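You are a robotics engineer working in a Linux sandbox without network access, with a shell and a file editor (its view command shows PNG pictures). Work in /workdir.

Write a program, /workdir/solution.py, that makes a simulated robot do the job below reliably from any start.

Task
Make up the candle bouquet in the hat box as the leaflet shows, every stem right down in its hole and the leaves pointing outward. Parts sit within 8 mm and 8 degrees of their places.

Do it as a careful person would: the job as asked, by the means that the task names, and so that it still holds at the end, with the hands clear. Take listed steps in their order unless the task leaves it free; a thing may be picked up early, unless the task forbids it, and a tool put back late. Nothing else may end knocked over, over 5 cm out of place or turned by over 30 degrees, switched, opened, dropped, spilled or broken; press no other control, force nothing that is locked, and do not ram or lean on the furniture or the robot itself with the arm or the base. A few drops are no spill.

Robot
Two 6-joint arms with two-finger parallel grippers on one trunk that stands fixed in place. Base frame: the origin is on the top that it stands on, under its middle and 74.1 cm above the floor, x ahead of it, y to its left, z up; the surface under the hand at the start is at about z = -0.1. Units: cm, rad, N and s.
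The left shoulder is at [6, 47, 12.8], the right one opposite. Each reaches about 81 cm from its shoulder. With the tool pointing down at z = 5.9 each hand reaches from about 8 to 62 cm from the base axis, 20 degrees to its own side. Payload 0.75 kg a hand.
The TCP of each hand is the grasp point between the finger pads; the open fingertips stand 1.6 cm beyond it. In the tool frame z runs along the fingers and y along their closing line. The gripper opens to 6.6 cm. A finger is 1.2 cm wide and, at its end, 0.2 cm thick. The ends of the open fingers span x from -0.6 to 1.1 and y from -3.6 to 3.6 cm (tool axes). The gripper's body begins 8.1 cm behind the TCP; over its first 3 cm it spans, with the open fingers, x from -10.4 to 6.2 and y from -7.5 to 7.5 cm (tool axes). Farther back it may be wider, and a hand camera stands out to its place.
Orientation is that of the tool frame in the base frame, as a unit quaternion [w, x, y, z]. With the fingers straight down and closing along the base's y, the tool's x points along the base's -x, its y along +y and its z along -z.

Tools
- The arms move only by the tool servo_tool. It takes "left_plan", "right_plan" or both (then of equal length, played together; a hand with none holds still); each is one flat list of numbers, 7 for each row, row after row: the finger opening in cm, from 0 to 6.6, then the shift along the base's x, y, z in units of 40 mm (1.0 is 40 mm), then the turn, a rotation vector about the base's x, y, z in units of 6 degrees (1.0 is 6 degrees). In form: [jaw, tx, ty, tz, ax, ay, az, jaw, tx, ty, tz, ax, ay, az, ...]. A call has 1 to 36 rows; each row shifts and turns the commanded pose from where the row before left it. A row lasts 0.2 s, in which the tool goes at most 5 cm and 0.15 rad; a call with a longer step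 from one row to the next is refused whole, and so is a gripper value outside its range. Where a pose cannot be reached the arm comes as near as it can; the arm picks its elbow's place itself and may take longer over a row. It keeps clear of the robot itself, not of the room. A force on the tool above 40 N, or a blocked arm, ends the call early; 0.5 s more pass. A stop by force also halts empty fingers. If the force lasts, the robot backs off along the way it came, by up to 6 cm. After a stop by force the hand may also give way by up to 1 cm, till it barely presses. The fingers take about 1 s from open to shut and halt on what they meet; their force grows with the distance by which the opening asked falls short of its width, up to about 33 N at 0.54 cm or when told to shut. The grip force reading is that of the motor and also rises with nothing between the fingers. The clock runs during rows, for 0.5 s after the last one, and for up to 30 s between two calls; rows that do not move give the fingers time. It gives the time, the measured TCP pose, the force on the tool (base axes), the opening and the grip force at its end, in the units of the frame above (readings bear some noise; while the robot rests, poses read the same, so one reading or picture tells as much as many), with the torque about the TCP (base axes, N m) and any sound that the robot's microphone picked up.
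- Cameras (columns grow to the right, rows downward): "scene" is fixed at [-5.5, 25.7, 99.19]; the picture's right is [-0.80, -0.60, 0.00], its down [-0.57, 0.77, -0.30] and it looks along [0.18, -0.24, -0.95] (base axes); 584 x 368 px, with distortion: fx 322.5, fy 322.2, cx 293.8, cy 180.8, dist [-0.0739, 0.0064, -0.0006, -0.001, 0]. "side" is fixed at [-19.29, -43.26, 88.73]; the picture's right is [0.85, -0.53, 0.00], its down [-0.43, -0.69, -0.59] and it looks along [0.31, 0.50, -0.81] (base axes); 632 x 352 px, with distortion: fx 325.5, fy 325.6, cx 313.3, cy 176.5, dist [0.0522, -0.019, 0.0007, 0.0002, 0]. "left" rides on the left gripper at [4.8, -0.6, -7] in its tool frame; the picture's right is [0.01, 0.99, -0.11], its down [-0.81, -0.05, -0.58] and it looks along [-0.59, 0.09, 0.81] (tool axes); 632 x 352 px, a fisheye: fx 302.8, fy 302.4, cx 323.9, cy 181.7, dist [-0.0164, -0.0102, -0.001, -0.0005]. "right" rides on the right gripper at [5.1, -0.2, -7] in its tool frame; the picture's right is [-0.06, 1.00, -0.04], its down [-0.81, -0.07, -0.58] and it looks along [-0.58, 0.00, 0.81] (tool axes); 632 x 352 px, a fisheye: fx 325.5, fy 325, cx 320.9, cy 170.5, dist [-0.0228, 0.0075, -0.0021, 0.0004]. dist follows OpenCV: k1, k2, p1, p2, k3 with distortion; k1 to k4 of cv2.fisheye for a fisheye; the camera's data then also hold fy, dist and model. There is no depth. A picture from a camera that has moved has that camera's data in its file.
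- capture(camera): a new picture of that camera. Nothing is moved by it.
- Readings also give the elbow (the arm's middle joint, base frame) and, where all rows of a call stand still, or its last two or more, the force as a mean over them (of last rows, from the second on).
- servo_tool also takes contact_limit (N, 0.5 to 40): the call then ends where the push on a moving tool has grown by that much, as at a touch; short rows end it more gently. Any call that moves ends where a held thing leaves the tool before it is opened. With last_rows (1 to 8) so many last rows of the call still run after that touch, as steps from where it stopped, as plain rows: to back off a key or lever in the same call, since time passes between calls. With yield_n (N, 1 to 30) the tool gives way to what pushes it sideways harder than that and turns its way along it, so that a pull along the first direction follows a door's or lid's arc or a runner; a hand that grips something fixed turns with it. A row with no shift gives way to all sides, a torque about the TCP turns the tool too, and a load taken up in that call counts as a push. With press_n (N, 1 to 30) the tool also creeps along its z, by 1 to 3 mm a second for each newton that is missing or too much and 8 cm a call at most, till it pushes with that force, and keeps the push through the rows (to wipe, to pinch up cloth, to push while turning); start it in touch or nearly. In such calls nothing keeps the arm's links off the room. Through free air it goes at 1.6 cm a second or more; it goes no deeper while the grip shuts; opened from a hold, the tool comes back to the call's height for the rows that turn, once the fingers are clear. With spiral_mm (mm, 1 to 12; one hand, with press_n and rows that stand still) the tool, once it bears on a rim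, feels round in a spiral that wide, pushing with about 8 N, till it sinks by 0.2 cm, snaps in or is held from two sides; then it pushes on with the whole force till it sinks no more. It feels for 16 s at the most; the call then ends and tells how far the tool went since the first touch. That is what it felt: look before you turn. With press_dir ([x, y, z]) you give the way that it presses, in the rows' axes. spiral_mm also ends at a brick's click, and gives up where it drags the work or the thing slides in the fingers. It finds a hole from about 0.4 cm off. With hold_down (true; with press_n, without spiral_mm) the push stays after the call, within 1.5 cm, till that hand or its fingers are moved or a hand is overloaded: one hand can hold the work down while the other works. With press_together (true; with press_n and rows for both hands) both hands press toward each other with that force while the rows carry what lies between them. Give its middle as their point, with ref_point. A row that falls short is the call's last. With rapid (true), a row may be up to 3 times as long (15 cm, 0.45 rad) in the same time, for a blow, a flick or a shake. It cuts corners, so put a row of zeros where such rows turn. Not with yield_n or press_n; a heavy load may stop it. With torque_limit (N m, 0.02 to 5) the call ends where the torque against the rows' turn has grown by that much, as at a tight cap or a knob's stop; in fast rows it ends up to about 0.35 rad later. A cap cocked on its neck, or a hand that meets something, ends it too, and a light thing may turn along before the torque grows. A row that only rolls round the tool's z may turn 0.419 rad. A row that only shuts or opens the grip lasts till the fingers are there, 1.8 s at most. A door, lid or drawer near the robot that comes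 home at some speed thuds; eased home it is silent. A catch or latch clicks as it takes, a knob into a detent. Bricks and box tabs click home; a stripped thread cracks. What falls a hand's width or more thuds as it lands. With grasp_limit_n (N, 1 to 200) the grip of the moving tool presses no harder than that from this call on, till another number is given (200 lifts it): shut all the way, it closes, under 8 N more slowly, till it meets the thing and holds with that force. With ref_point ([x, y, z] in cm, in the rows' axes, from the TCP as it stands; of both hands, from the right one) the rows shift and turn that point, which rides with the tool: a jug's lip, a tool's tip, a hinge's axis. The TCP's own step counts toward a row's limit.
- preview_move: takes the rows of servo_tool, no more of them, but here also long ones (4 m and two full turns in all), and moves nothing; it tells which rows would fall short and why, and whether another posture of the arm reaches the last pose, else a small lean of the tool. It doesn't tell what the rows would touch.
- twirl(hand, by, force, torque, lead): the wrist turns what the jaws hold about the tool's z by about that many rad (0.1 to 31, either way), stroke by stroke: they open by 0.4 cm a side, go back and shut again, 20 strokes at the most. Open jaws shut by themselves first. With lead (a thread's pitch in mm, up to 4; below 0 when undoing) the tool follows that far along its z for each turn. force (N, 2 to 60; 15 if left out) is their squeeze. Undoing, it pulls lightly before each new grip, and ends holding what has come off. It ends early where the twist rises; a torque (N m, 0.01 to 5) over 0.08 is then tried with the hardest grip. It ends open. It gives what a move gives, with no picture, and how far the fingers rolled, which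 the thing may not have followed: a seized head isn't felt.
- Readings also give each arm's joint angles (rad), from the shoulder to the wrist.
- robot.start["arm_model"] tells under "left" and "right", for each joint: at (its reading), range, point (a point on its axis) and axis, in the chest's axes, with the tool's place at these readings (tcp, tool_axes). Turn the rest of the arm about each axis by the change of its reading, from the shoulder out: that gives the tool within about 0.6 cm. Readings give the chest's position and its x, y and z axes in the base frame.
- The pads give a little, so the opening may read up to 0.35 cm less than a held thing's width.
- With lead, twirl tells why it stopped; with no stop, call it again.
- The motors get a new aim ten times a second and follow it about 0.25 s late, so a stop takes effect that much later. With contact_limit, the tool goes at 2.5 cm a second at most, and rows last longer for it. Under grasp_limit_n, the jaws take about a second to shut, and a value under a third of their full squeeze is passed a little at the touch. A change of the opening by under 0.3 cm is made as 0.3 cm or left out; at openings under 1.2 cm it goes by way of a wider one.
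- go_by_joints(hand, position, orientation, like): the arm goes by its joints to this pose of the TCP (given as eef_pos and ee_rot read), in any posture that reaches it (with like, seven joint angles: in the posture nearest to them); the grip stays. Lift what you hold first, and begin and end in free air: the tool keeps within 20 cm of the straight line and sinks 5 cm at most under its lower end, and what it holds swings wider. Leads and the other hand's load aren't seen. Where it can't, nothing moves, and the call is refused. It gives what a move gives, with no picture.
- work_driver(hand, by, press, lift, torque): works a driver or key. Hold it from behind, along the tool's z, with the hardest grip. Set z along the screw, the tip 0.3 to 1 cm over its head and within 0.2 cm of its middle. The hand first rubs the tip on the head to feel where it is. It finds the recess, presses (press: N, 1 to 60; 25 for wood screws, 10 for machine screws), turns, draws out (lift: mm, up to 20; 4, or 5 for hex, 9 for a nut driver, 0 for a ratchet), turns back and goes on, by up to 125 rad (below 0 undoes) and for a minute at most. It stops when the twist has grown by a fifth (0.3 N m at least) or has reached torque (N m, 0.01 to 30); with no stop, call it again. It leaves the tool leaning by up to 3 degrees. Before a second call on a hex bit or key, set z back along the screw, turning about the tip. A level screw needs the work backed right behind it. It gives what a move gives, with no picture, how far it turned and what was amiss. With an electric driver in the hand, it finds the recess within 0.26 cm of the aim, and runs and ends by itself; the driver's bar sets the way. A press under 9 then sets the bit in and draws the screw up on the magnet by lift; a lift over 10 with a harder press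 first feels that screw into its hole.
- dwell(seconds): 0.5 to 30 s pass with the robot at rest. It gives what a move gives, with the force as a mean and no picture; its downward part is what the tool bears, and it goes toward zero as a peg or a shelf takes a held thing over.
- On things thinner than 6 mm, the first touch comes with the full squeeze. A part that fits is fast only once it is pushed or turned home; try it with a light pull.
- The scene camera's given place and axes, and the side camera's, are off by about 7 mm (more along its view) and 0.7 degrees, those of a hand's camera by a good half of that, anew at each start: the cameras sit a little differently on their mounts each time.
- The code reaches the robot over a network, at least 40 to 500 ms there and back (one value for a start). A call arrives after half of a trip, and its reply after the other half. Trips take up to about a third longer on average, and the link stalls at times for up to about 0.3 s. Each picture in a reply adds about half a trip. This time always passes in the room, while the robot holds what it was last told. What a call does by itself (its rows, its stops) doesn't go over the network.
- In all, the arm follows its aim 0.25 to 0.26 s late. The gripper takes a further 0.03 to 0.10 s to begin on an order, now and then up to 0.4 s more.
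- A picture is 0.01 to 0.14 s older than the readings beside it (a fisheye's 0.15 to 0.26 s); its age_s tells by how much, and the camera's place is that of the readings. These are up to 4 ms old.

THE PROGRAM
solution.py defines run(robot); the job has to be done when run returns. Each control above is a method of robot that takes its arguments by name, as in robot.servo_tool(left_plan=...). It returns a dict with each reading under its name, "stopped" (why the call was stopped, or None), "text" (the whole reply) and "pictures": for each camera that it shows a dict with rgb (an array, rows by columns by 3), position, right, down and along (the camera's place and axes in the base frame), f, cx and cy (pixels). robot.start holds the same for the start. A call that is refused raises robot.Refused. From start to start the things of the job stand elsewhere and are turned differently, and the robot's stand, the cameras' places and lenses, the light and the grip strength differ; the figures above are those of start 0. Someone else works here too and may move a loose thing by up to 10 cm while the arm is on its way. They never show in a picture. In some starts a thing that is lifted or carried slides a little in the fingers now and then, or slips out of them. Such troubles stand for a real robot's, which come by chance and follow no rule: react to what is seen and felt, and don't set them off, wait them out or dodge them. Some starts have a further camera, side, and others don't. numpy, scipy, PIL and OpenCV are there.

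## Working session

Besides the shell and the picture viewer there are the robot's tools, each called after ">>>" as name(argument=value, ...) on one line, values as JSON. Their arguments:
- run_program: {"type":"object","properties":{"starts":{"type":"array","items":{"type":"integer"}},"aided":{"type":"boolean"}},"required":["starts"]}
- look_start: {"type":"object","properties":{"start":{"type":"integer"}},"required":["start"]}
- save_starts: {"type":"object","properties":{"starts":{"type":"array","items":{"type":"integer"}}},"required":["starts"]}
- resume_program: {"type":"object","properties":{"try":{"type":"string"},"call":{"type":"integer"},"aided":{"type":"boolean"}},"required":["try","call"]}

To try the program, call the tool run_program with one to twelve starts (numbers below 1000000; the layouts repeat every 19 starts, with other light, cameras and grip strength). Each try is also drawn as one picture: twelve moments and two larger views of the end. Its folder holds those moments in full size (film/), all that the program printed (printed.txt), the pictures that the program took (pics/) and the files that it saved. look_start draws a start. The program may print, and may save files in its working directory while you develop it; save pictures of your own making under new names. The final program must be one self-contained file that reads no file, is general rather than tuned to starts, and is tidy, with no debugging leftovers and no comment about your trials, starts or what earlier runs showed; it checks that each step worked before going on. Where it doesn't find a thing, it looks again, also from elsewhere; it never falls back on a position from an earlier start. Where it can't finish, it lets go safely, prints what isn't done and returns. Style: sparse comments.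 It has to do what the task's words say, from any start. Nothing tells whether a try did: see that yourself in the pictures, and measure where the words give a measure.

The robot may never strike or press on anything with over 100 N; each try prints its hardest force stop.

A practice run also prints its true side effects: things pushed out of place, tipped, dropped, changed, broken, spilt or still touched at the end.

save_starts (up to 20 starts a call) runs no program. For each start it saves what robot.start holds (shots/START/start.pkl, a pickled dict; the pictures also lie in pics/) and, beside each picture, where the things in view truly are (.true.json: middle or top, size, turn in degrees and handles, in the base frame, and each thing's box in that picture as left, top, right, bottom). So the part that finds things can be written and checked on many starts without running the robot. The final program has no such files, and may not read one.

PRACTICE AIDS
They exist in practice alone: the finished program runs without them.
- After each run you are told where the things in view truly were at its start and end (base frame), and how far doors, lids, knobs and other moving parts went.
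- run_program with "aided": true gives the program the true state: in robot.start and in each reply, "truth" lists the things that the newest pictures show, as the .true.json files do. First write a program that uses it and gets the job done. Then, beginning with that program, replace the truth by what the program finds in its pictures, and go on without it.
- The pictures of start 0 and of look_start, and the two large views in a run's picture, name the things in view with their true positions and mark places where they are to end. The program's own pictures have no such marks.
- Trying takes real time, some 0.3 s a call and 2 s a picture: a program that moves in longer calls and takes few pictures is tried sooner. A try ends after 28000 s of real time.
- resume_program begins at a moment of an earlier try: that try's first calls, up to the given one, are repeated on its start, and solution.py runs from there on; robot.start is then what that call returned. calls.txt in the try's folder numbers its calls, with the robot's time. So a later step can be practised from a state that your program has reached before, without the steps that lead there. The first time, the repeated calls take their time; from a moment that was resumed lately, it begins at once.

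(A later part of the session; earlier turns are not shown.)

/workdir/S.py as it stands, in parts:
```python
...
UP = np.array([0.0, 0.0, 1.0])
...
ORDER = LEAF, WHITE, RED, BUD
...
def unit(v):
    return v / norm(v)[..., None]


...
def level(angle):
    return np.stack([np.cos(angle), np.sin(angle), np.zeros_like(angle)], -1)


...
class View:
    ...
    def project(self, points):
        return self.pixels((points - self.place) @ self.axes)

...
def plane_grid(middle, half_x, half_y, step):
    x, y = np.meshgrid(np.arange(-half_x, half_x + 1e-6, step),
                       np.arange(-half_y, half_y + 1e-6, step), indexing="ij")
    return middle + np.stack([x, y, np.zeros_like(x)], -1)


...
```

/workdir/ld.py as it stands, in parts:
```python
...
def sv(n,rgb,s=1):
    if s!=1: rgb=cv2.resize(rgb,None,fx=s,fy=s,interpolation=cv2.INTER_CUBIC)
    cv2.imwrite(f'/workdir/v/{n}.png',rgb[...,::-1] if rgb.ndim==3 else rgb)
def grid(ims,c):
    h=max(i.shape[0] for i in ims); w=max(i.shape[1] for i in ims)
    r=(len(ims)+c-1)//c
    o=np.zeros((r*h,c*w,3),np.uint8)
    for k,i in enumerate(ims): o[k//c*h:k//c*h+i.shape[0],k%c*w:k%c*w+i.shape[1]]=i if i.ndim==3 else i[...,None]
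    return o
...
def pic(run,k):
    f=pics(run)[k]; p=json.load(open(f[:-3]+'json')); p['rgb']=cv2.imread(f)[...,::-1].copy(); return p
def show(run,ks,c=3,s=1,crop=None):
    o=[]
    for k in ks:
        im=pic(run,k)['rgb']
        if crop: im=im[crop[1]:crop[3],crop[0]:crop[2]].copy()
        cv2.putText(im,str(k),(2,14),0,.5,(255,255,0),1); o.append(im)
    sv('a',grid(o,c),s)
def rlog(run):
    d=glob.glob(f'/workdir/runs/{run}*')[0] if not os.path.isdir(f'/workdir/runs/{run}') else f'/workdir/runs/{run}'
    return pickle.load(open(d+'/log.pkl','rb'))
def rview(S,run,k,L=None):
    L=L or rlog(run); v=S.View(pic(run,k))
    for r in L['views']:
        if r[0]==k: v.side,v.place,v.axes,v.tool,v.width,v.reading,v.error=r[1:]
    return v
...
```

View /workdir/v/a.png

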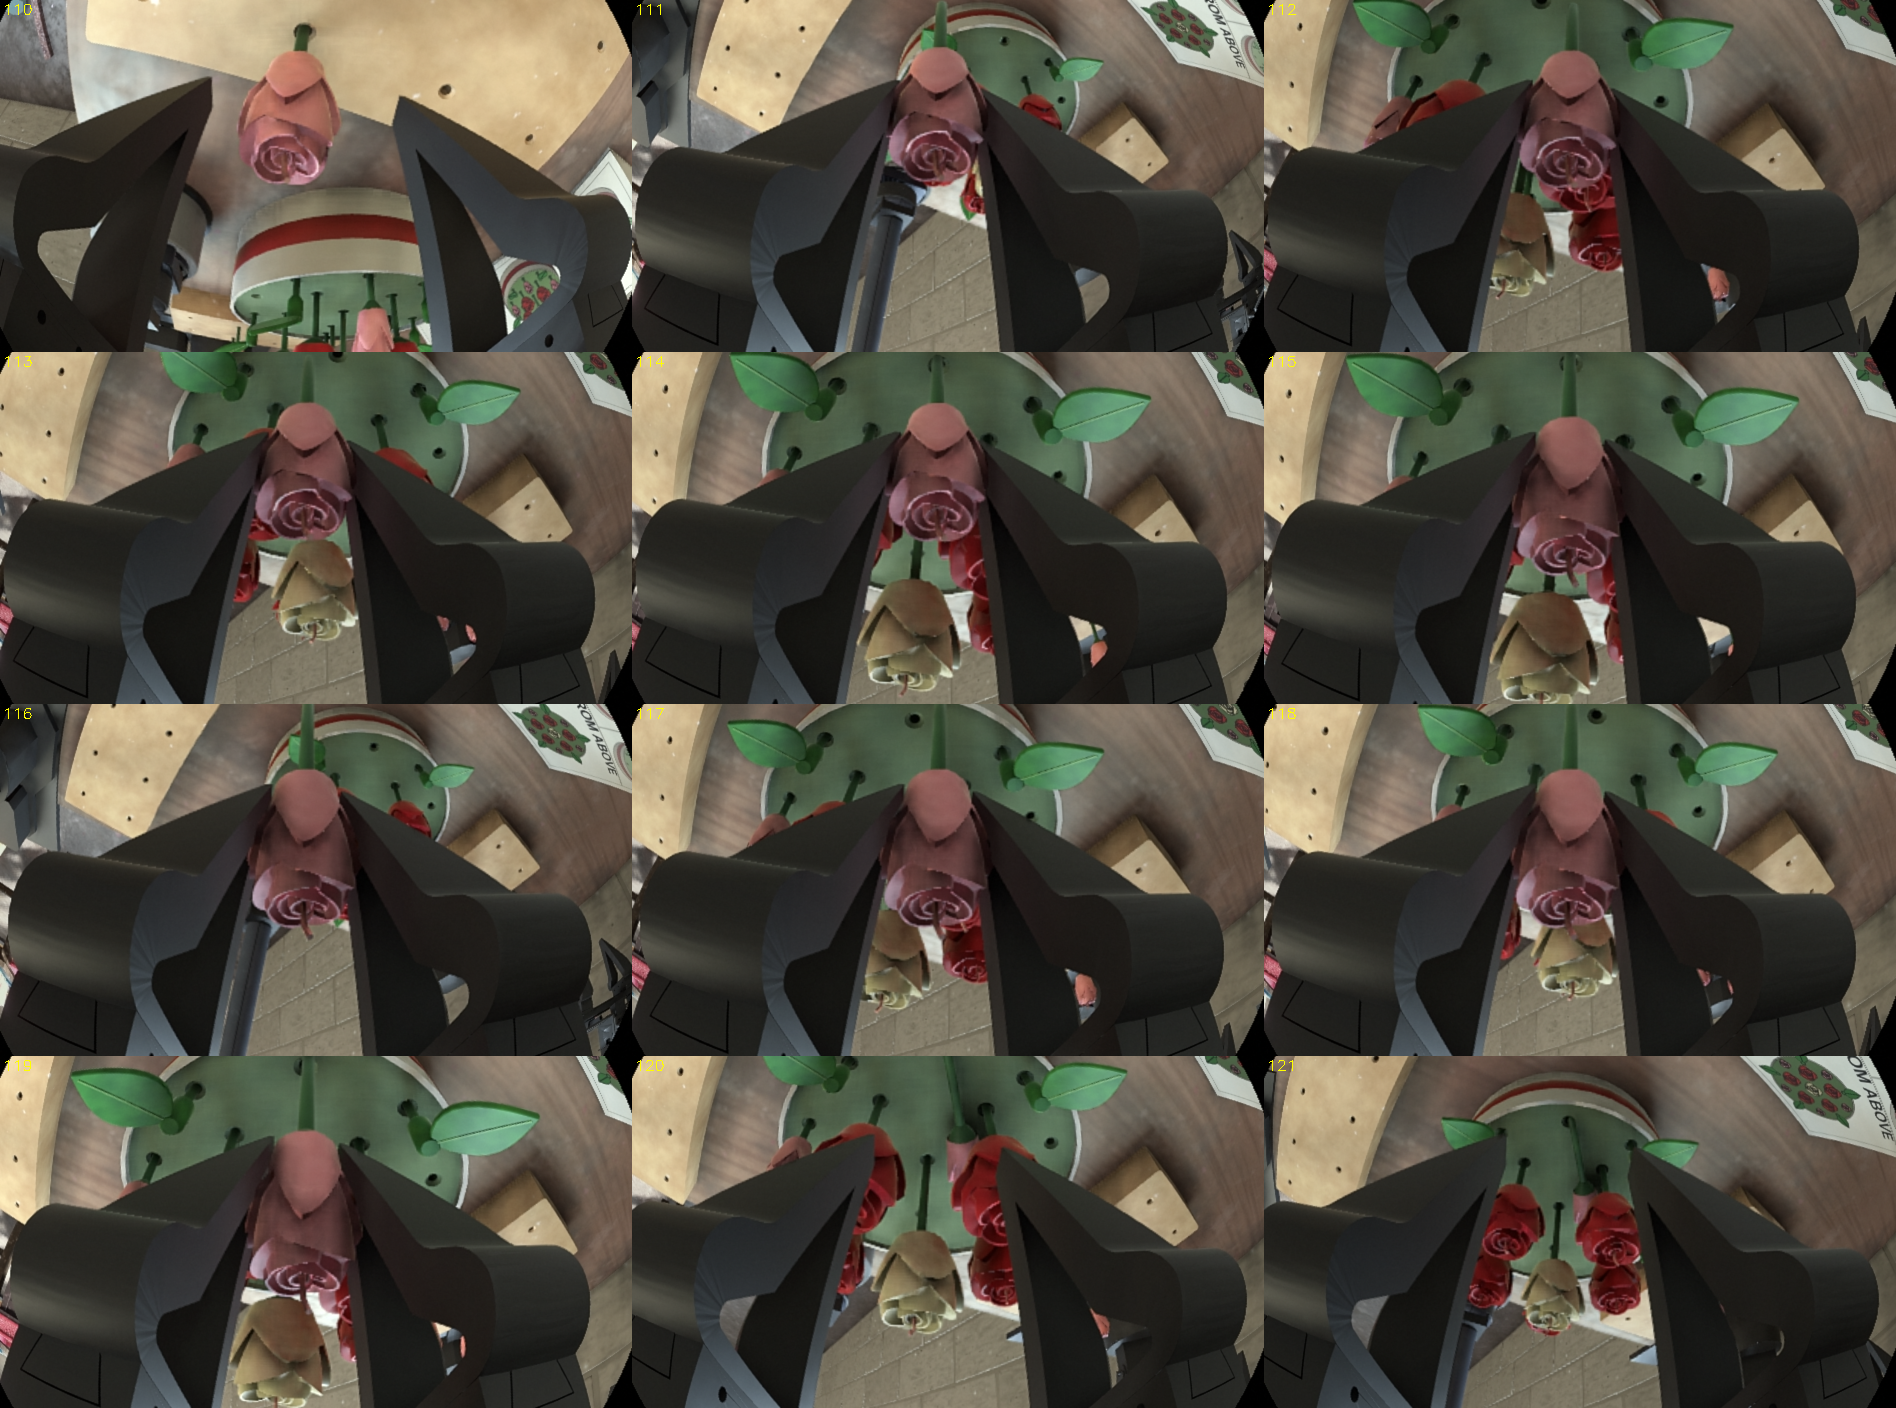

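```bash
cd /workdir && python -c "
from ld import *
show('017_start17',[110,111,112,113,114,115,116,117,118,119,120],c=6,s=3,crop=(260,0,360,110))
"; python - <<'E'
import S
from ld import *
L=rlog('017_start17')
for t in L['obj']:
    if t[0]=='tip' and t[2][0]!='leaf': print(t[1],t[2][:3])
    if t[0]=='cal': print(t)
E
```

```text
('cal', 14, ('left', array([ 0.  ,  0.01, -0.01,  0.04,  0.01,  0.  ,  0.08, -0.07, -0.15, -0.  ,  0.  , -0.  ]), array([18.74, -2.58,  5.68, -0.22]), array([14.04, 23.59,  3.16, -0.14]), [(array([0.33, 3.3 , 1.6 ]), array([413.33, 112.41])), (array([ 0.33, -3.3 ,  1.6 ]), array([192.59,  91.27]))]))
('cal', 29, ('right', array([-0.  ,  0.01,  0.01, -0.02, -0.01,  0.02, -0.08,  0.28, -0.06, -0.  , -0.  ,  0.  ]), array([18.17, -3.07,  5.51, -0.24]), array([ 12.36, -27.1 ,   2.98,  -0.11]), [(array([0.33, 3.3 , 1.6 ]), array([402.32, 105.21])), (array([ 0.33, -3.3 ,  1.6 ]), array([199.2 , 114.21]))]))
77 ('white rose', array([ 1.56,  0.04, 13.21]), array([ 1.4 , -0.  , 13.22]))
82 ('red rose', array([ 1.5 , -0.08, 10.96]), array([ 1.59, -0.18, 10.94]))
87 ('red rose', array([ 2.46, -0.06, 10.78]), array([ 2.49, -0.03, 10.77]))
92 ('red rose', array([ 1.32, -0.05, 11.02]), array([ 1.18,  0.07, 11.03]))
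97 ('red rose', array([ 1.1 ,  0.01, 10.91]), array([ 1.08, -0.07, 10.91]))
102 ('red rose', array([ 1.44,  0.03, 11.01]), array([ 1.52, -0.03, 11.  ]))
107 ('bud', array([1.79, 0.  , 8.88]), array([1.91, 0.18, 8.86]))
112 ('bud', array([ 1.9 , -0.06,  8.98]), array([ 1.13, -0.01,  9.09]))
113 ('bud', array([ 1.9 , -0.06,  8.98]), array([1.19, 0.06, 9.09]))
117 ('bud', array([1.19, 0.06, 9.09]), array([ 1.87, -0.08,  8.99]))
118 ('bud', array([1.19, 0.06, 9.09]), array([ 1.87, -0.05,  8.99]))
126 ('bud', array([1.65, 0.01, 9.01]), array([ 1.48, -0.05,  9.04]))
131 ('bud', array([1.88, 0.04, 9.11]), array([1.83, 0.03, 9.12]))
160 ('bud', array([2.71, 0.1 , 8.79]), array([2.71, 0.02, 8.79]))
```

View /workdir/v/a.png

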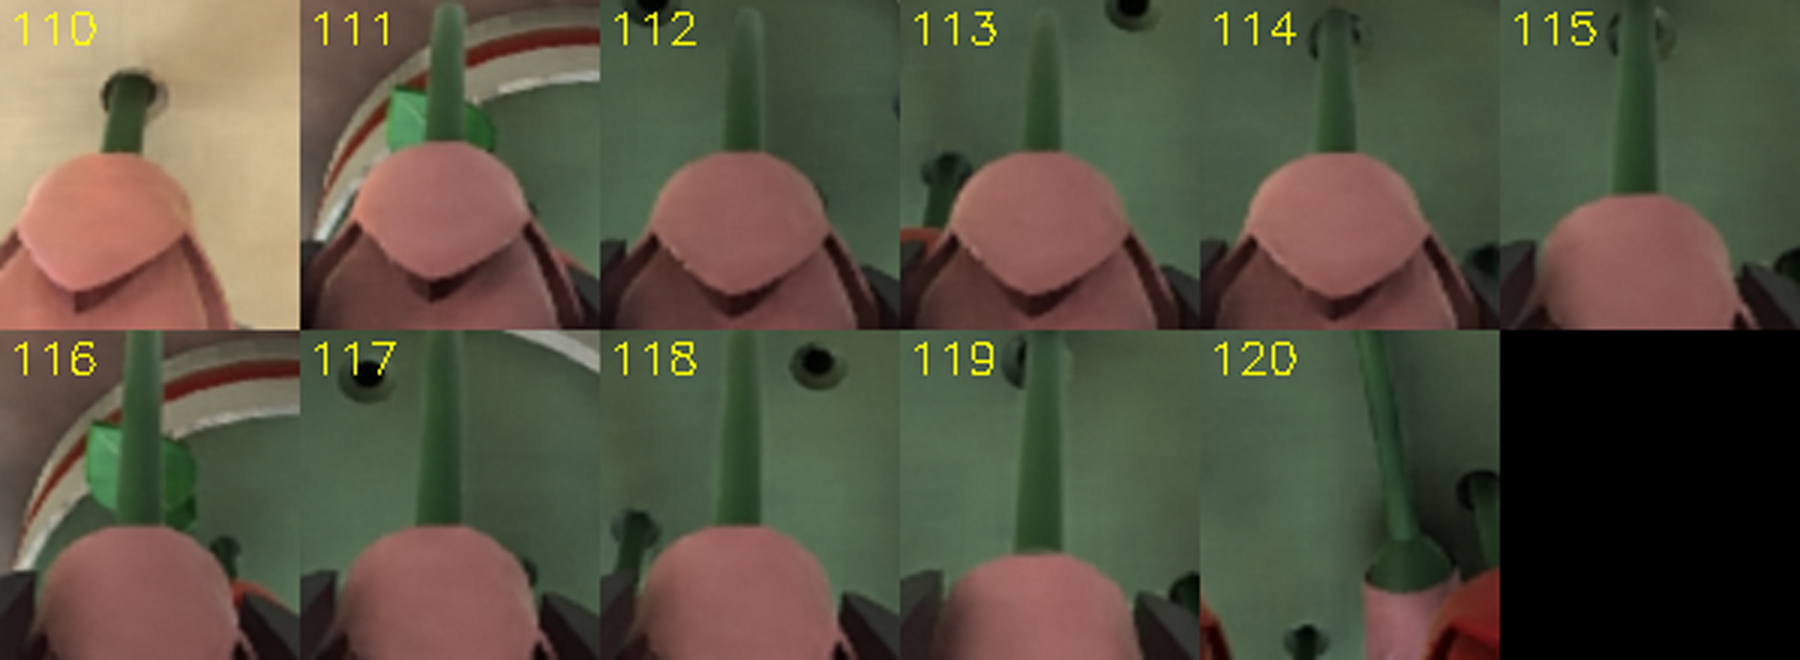

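```bash
cd /workdir && cat sta.py && python sta.py 017 && for r in runs/017_*; do echo $r; grep -E "BLOCKED|SLIPPED|ODD|RETRY|REFIND|FINAL|FAILED|real" $r/log.txt | cut -c1-170; done
```

```text
import sys,re,glob
import numpy as np
def nums(s): return [float(x) for x in re.findall(r'-?\d+\.?\d*(?:e-?\d+)?',s)]
def moves(run):
    out=[]; m=None
    for t in open(f'/workdir/runs/{run}/log.txt'):
        if not t.startswith('['): continue
        head,b=t.split(']',1); b=b.strip()
        if b.startswith('MOVE'): m=dict(run=run,kind=b.split()[1][0],side='L' if 'left' in b else 'R',at=head[1:],cost=float(re.search(r'cost (\S+)',b).group(1)),lean=nums(b.split('[')[1])[0],tip=[],ins=[],blade=[],retry=0,true=None,stands=None,there=[]); out.append(m)
        if not m: continue
        w=b.split()[0]
        if w=='tip': m['tip'].append(nums(b)[:4])
        if w=='in': m['ins'].append(nums(b))
        if w=='blade': m['blade'].append(nums(b))
        if w=='there': m['there']+=nums(b)
        if w=='stands': m['stands']=nums(b)
        if w=='RETRY': m['retry']+=1
        if w=='TRUE': m['true']=nums(b.split('box')[0])
    return out
if __name__=='__main__':
    np.set_printoptions(suppress=True,precision=2,linewidth=200)
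    M=[m for a in sys.argv[1:] for r in sorted(glob.glob(f'/workdir/runs/{a}*')) for m in moves(r.split('/')[-1])]
    for k in 'lwrb':
        ms=[m for m in M if m['kind']==k and m['ins']]
        T=np.array([m['tip'][0] for m in ms if m['tip'] and m['tip'][0]])
        q=lambda a: np.percentile(a,(0,10,50,90,100))
        print(k,len(ms),'tips',len(T),'contrast',q(T[:,0]),'dx',q(T[:,1]),'dy',q(T[:,2]))
        I=np.array([m['ins'][0] for m in ms]); E=np.array([m['ins'][-1] for m in ms])
        print('  entry off',q(np.hypot(I[:,1],I[:,2])),'z',q(I[:,3]),'end z',q(E[:,3]),'maxF',q([max(i[6] for i in m['ins']) for m in ms]))
        print('  there',q([t for m in ms for t in m['there']]),'stands',q([m['stands'][0] for m in ms if m['stands']]))
l 40 tips 40 contrast [0.43 0.6  0.8  1.07 1.22] dx [-0.14 -0.06  0.01  0.17  0.24] dy [-0.1  -0.08 -0.01  0.05  0.1 ]
  entry off [0.   0.03 0.09 0.14 0.35] z [-0.9  -0.73 -0.5  -0.16 -0.03] end z [-3.51 -3.46 -3.34 -3.09 -2.71] maxF [ 2.3   4.28  7.8  12.83 17.  ]
  there [0.16 0.43 0.69 0.75 0.79] stands [0.63 0.7  0.77 0.83 0.87]
w 8 tips 8 contrast [0.32 0.36 0.48 0.56 0.57] dx [-0.16 -0.07  0.03  0.14  0.15] dy [-0.09 -0.07 -0.01  0.01  0.02]
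  entry off [0.1  0.11 0.16 0.2  0.2 ] z [-0.95 -0.83 -0.53 -0.17 -0.05] end z [-3.36 -3.36 -3.33 -3.03 -2.94] maxF [ 2.2   2.27  9.35 13.02 14.7 ]
  there [0.3 0.3 0.3 0.3 0.3] stands [0.3 0.3 0.3 0.3 0.3]
r 40 tips 40 contrast [0.16 0.32 0.42 0.58 0.79] dx [-0.84 -0.13  0.02  0.1   0.35] dy [-0.11 -0.08 -0.02  0.08  0.12]
  entry off [0.02 0.03 0.07 0.19 0.31] z [-0.99 -0.79 -0.57 -0.24 -0.1 ] end z [-3.65 -3.43 -3.34 -3.27 -3.09] maxF [ 1.7   2.93  7.75 11.98 15.6 ]
  there [0.35 0.61 0.95 0.99 1.  ] stands [0.49 0.63 0.91 0.98 1.  ]
b 40 tips 40 contrast [0.18 0.28 0.46 0.67 0.77] dx [-0.77 -0.26  0.    0.08  0.23] dy [-0.16 -0.09 -0.05  0.04  0.18]
  entry off [0.02 0.04 0.09 0.14 0.25] z [-0.81 -0.74 -0.49 -0.27 -0.12] end z [-3.65 -3.5  -3.37 -3.31 -1.51] maxF [ 2.1   3.54  6.3  11.62 14.1 ]
  there [0.75 0.88 0.99 1.   1.  ] stands [0.   0.86 0.97 1.   1.  ]
runs/017_start17
[143 p47]    BLOCKED 1.53 [0.29 0.12 0.  ] True
[482 p114]    BLOCKED 0.12 [-0.39  0.07  0.  ] False
[490 p115]    BLOCKED 1.09 [-0.41  0.08  0.  ] False
[491 p115] RETRY insert the stem doesn't go into its hole
[509 p119]    BLOCKED 1.51 [-0.55 -0.14  0.  ] False
[597 p140] REFIND box [18.17 -2.93  5.51 -0.23] [17.25 -2.75  5.51] [18.3  -3.    5.51 -0.26]
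[608 p146] REFIND box [18.31 -3.03  5.51 -0.26] [17.5  -2.5   5.51] [18.16 -2.86  5.51 -0.23]
[608 p146] RETRY insert the holes of the box aren't to be seen
[619 p152] REFIND box [18.3  -2.93  5.51 -0.24] [17.5  -2.5   5.51] [18.14 -2.97  5.51 -0.24]
[630 p158] REFIND box [18.24 -2.96  5.51 -0.25] [17.5  -2.5   5.51] [18.27 -2.99  5.51 -0.25]
[630 p158] RETRY insert the holes of the box aren't to be seen
[649 p164]    FINAL [0.3  0.57 0.51 0.55 0.49 0.57 0.5  0.55 0.   0.65 0.73 0.   0.98 0.94 0.   0.97]
[650 p164] real 1095.64 cpu 38.78
runs/017_start18
[81 p34]    BLOCKED 0.16 [0.25 0.04 0.  ] False
[520 p122]    FINAL [0.3  0.83 0.85 0.79 0.77 0.71 0.63 0.53 0.25 0.29 0.66 1.   0.   1.   1.   1.  ]
[521 p122] real 848.52 cpu 34.68
runs/017_start20
[529 p126]    FINAL [0.3  0.44 0.46 0.55 0.51 0.53 0.4  0.45 0.43 0.74 0.72 0.95 0.9  0.89 0.91 0.96]
[530 p126] real 910.44 cpu 35.26
runs/017_start23
[389 p98]    BLOCKED 0.11 [-0.51 -0.28  0.  ] True
[401 p99]    BLOCKED -0.06 [0.64 0.02 0.  ] True
[402 p99] RETRY insert the stem doesn't go into its hole
[559 p130]    FINAL [0.3  0.86 0.8  0.9  0.89 0.92 0.35 0.39 0.57 0.34 0.45 0.99 0.99 1.   0.   1.  ]
[560 p130] real 914.88 cpu 35.78
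runs/017_start31
[477 p122] REFIND box [17.02  4.48  5.09  0.13] [14.5   3.25  5.09] [17.04  4.56  5.09  0.13]
[488 p128] REFIND box [17.08  4.63  5.09  0.14] [14.5   3.25  5.09] [16.99  4.6   5.09  0.14]
[488 p128] RETRY insert the holes of the box aren't to be seen
[582 p149]    FINAL [0.3  0.97 0.99 0.95 0.98 0.99 0.71 0.54 0.31 0.65 0.69 0.8  0.85 0.84 0.86 0.88]
[583 p149] real 965.07 cpu 38.03
runs/017_start32
[448 p116] REFIND box [17.15 -0.78  5.63  0.11] [18.25 -0.25  5.63] [17.17 -0.75  5.63  0.11]
[459 p122] REFIND box [17.23 -0.72  5.63  0.11] [18.25 -0.25  5.63] [17.16 -0.77  5.63  0.11]
[459 p122] RETRY insert the holes of the box aren't to be seen
[554 p143]    FINAL [0.3  0.94 0.95 0.93 0.94 0.96 0.71 0.5  0.72 0.53 0.78 1.   1.   1.   0.   0.99]
[555 p143] real 1037.75 cpu 37.4
runs/017_start38
[463 p112] REFIND box [18.83  0.08  5.89 -0.12] [18.25  1.25  5.89] [18.82  0.14  5.89 -0.12]
[474 p118] REFIND box [18.88  0.04  5.89 -0.13] [18.25  1.25  5.89] [18.75  0.11  5.89 -0.1 ]
[474 p118] RETRY insert the holes of the box aren't to be seen
[543 p134]    FINAL [0.3  0.82 0.92 0.89 0.94 0.84 0.37 0.49 0.66 0.64 0.73 1.   1.   1.   1.   1.  ]
[544 p134] real 959.2 cpu 36.02
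runs/017_start46
[475 p122] REFIND box [19.78 -1.57  5.67 -0.45] [18.25 -2.25  5.67] [19.78 -1.55  5.67 -0.45]
[487 p128] REFIND box [19.93 -1.41  5.67 -0.43] [18.25 -2.25  5.67] [19.86 -1.58  5.67 -0.46]
[487 p128] RETRY insert the holes of the box aren't to be seen
[499 p134] REFIND box [19.92 -1.42  5.67 -0.44] [18.25 -2.25  5.67] [19.83 -1.48  5.67 -0.44]
[511 p140] REFIND box [19.93 -1.3   5.67 -0.42] [18.25 -2.25  5.67] [19.8  -1.56  5.67 -0.44]
[511 p140] RETRY insert the holes of the box aren't to be seen
[523 p146] REFIND box [19.84 -1.54  5.67 -0.44] [18.25 -2.25  5.67] [19.82 -1.57  5.67 -0.44]
[563 p158] REFIND box [19.77 -1.62  5.67 -0.45] [18.25 -2.75  5.67] [19.8  -1.59  5.67 -0.45]
[574 p164] REFIND box [19.94 -1.66  5.67 -0.47] [18.5  -2.5   5.67] [19.91 -1.67  5.67 -0.47]
[574 p164] RETRY insert the holes of the box aren't to be seen
[585 p170] REFIND box [19.85 -1.72  5.67 -0.47] [18.25 -2.75  5.67] [19.75 -1.54  5.67 -0.44]
[596 p176] REFIND box [19.73 -1.52  5.67 -0.44] [18.5  -2.5   5.67] [19.71 -1.53  5.67 -0.44]
[596 p176] RETRY insert the holes of the box aren't to be seen
[607 p182] REFIND box [19.71 -1.56  5.67 -0.44] [18.5  -2.5   5.67] [19.76 -1.56  5.67 -0.44]
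[627 p188]    FINAL [0.3  0.9  0.93 0.97 0.97 0.97 0.53 0.41 0.55 0.66 0.39 0.   0.91 0.87 0.88 0.87]
[628 p188] real 1135.18 cpu 43.62
```

```bash
cd /workdir && cat tw.py && python tw.py 017 | cut -c1-200 | head -40
```

```text
import sys,re
from ld import *
for run in [os.path.basename(r) for a in sys.argv[1:] for r in sorted(glob.glob(f'runs/{a}*'))]:
    L=rlog(run); cur=[]; out=[]; side=None
    for n,k,d in L['calls']:
        if n=='servo_tool':
            s='left' if 'left_plan' in k else 'right'
            if k[s+'_plan'][0]==0: side=s; cur.append(d[s+'_grip_width'])
            elif s==side:
                if len(cur)>4: out.append('%.2f'%cur[0]+('(%+.2f)'%(cur[-1]-cur[0]) if abs(cur[-1]-cur[0])>.025 else ''))
                cur=[]; side=None
    print(run[4:],*out)
start17 0.97 0.97 0.97 0.97 0.97 3.82(-0.07) 3.75 3.77 3.82(-0.09) 3.75(-0.12) 3.80 2.19(-0.07) 2.16(-0.34) 2.16 2.21(-0.05) 2.16(-0.07)
start18 0.97 0.97 0.97 0.97 0.97 3.80(-0.10) 3.77 3.82 3.84(-0.11) 3.75 3.73(-0.03) 2.16 2.12(-0.03) 2.16 2.14(-0.05) 2.16
start20 0.98 0.94 0.98 0.98(-0.04) 0.98(-0.04) 3.81 3.81 3.78 3.85 3.81 3.78 2.17 2.20 2.17(-0.04) 2.17 2.13
start23 0.98(-0.04) 0.94 0.98 0.98 0.94 3.67(-0.07) 3.81 3.81 3.85 3.78 3.85(-0.04) 2.13 2.17 2.17 2.13 2.13
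start31 0.99(-0.03) 0.96 0.96 0.96 0.96 3.81 3.87 3.78(-0.06) 3.84 3.69(-0.06) 3.78 2.16 2.19 2.16(-0.03) 2.13 2.13(-0.06)
start32 0.97 0.97 0.97 0.97 0.97 3.86 3.83 3.81(-0.03) 3.70 3.81 3.70(-0.03) 2.11 2.16(-0.03) 2.16 2.19 2.16(-0.03)
start38 0.97 0.97 0.97 0.95 0.97 3.85 3.71 3.77 3.79 3.84 3.74 2.17 2.16 2.13 2.16 2.16
start46 0.96 0.96 0.99(-0.03) 0.99(-0.03) 0.96 3.84 3.87 3.84 3.78 3.81 3.81(-0.03) 2.13 2.22(-0.03) 2.16(-0.03) 2.16(-0.24) 2.19
```

```bash
cd /workdir && for r in 17 31 32 38 46; do echo $r; grep -B4 -E "REFIND" runs/017_start$r/log.txt | grep -E "track|rim" | cut -c1-120; done; python - <<'E'
from ld import *
import S
ims=[]
for r,k in (('17',135),('31',117),('32',111),('38',107),('46',117),('46',153)):
    run='017_start'+r; im=pic(run,k)['rgb']; cv2.putText(im,r+' '+str(k),(2,14),0,.5,(255,255,0),1); ims.append(im)
sv('a',grid(ims,3))
E
```

```text
17
[588 p135]    track 2 [14  5] [-0.06  0.01] 0.14
[588 p135]    rim 1.81
[599 p141]    track 1 [14] [ 0.01 -0.02] 0.02
[599 p141]    rim 1.68
[610 p147]    track 2 [14  5] [ 0.1  -0.06] 0.24
[610 p147]    rim 1.84
[621 p153]    track 2 [ 4 14] [0.03 0.08] 0.21
[621 p153]    rim 1.82
31
[468 p117]    track 2 [12  7] [ 0.09 -0.15] 0.25
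[468 p117]    rim 1.63
[479 p123]    track 2 [12  7] [-0.03  0.06] 0.12
[479 p123]    rim 1.63
32
[439 p111]    track 1 [12] [0.   0.02] 0.02
[439 p111]    rim 1.63
[450 p117]    track 2 [12  7] [0.07 0.03] 0.15
[450 p117]    rim 1.63
38
[454 p107]    track 2 [13 14] [-0.08  0.09] 0.21
[454 p107]    rim 2.88
[465 p113]    track 2 [13 14] [ 0.03 -0.06] 0.15
[465 p113]    rim 1.71
46
[465 p117]    track 1 [13] [-0.01  0.01] 0.02
[465 p117]    rim 1.7
[477 p123]    track 2 [13  4] [0.14 0.04] 0.23
[477 p123]    rim 1.91
[489 p129]    track 2 [13  4] [0.03 0.03] 0.16
[489 p129]    rim 1.8
[501 p135]    track 2 [13  4] [0.08 0.07] 0.21
[501 p135]    rim 1.91
[513 p141]    track 1 [13] [0.04 0.02] 0.04
[513 p141]    rim 1.8
[554 p153]    track 1 [14] [-0.05 -0.04] 0.06
[554 p153]    rim 1.8
[565 p159]    track 2 [ 9 14] [0.07 0.06] 0.2
[565 p159]    rim 2.3
[576 p165]    track 1 [14] [-0.06 -0.05] 0.08
[576 p165]    rim 2.31
[587 p171]    track 1 [14] [-0.02  0.01] 0.03
[587 p171]    rim 2.42
[598 p177]    track 1 [14] [ 0.   -0.03] 0.03
[598 p177]    rim 1.77
```

View /workdir/v/a.png

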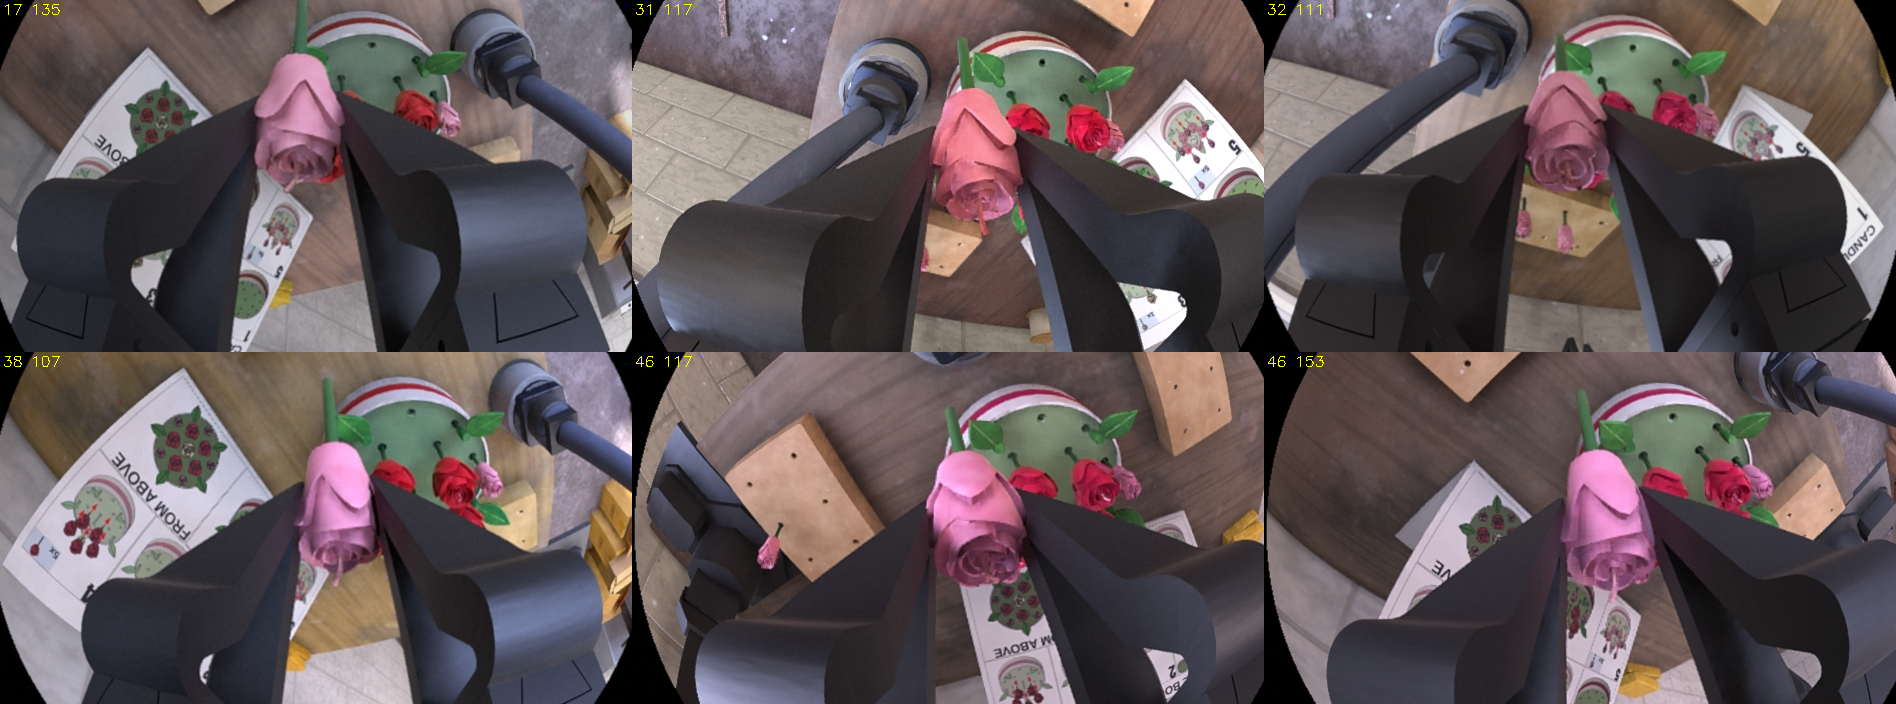

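```bash
cd /workdir && cat > tk.py <<'E'
import S,sys,time
from S import *
from ld import *
def head_points(kind):
    heights, radii = np.array(kind.head).T
    height, around = np.meshgrid(np.linspace(heights[0], heights[-1] + 0.8, 30), np.linspace(-0.9, 0.9, 21))
    side = np.interp(height, heights, radii)[..., None] * level(around) + height[..., None] * UP
    top = plane_grid((heights[-1] + 0.8) * UP, radii[-1]*.65, radii[-1]*.65, radii[-1] / 12)
    return np.vstack([side.reshape(-1, 3), top.reshape(-1, 3)])
def posed(kind,pts,tip):
    up=unit(np.array(kind.grip_point)-tip); y=unit(np.cross(up,(1,0,0))); x=np.cross(y,up)
    return tip+pts@np.array([x,y,up])
if __name__=='__main__':
    ims=[]
    for run,ks in (('017_start17',(77,82,112,126)),('017_start46',None)):
        L=rlog(run)
        T=[t for t in L['obj'] if t[0]=='tip']
        for t in ([t for t in T if t[1] in ks] if ks else [T[0],T[2],T[5],T[7],T[12],T[14]]):
            kind={k.name:k for k in ORDER}[t[2][0]]; v=rview(S,run,t[1],L); P,A=v.tool
            px=v.project(P+posed(kind,head_points(kind),t[2][1])@A.T)
            c=int(px[:,0].mean()); im=cv2.resize(v.rgb[:260,c-80:c+80].astype(np.uint8),None,fx=2,fy=2)
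            for p in px: cv2.circle(im,(int((p[0]-c+80)*2),int(p[1]*2)),0,(0,255,255),1)
            ims.append(im)
    sv('a',grid(ims,5))
E
python tk.py
```

```text
(no output)
```

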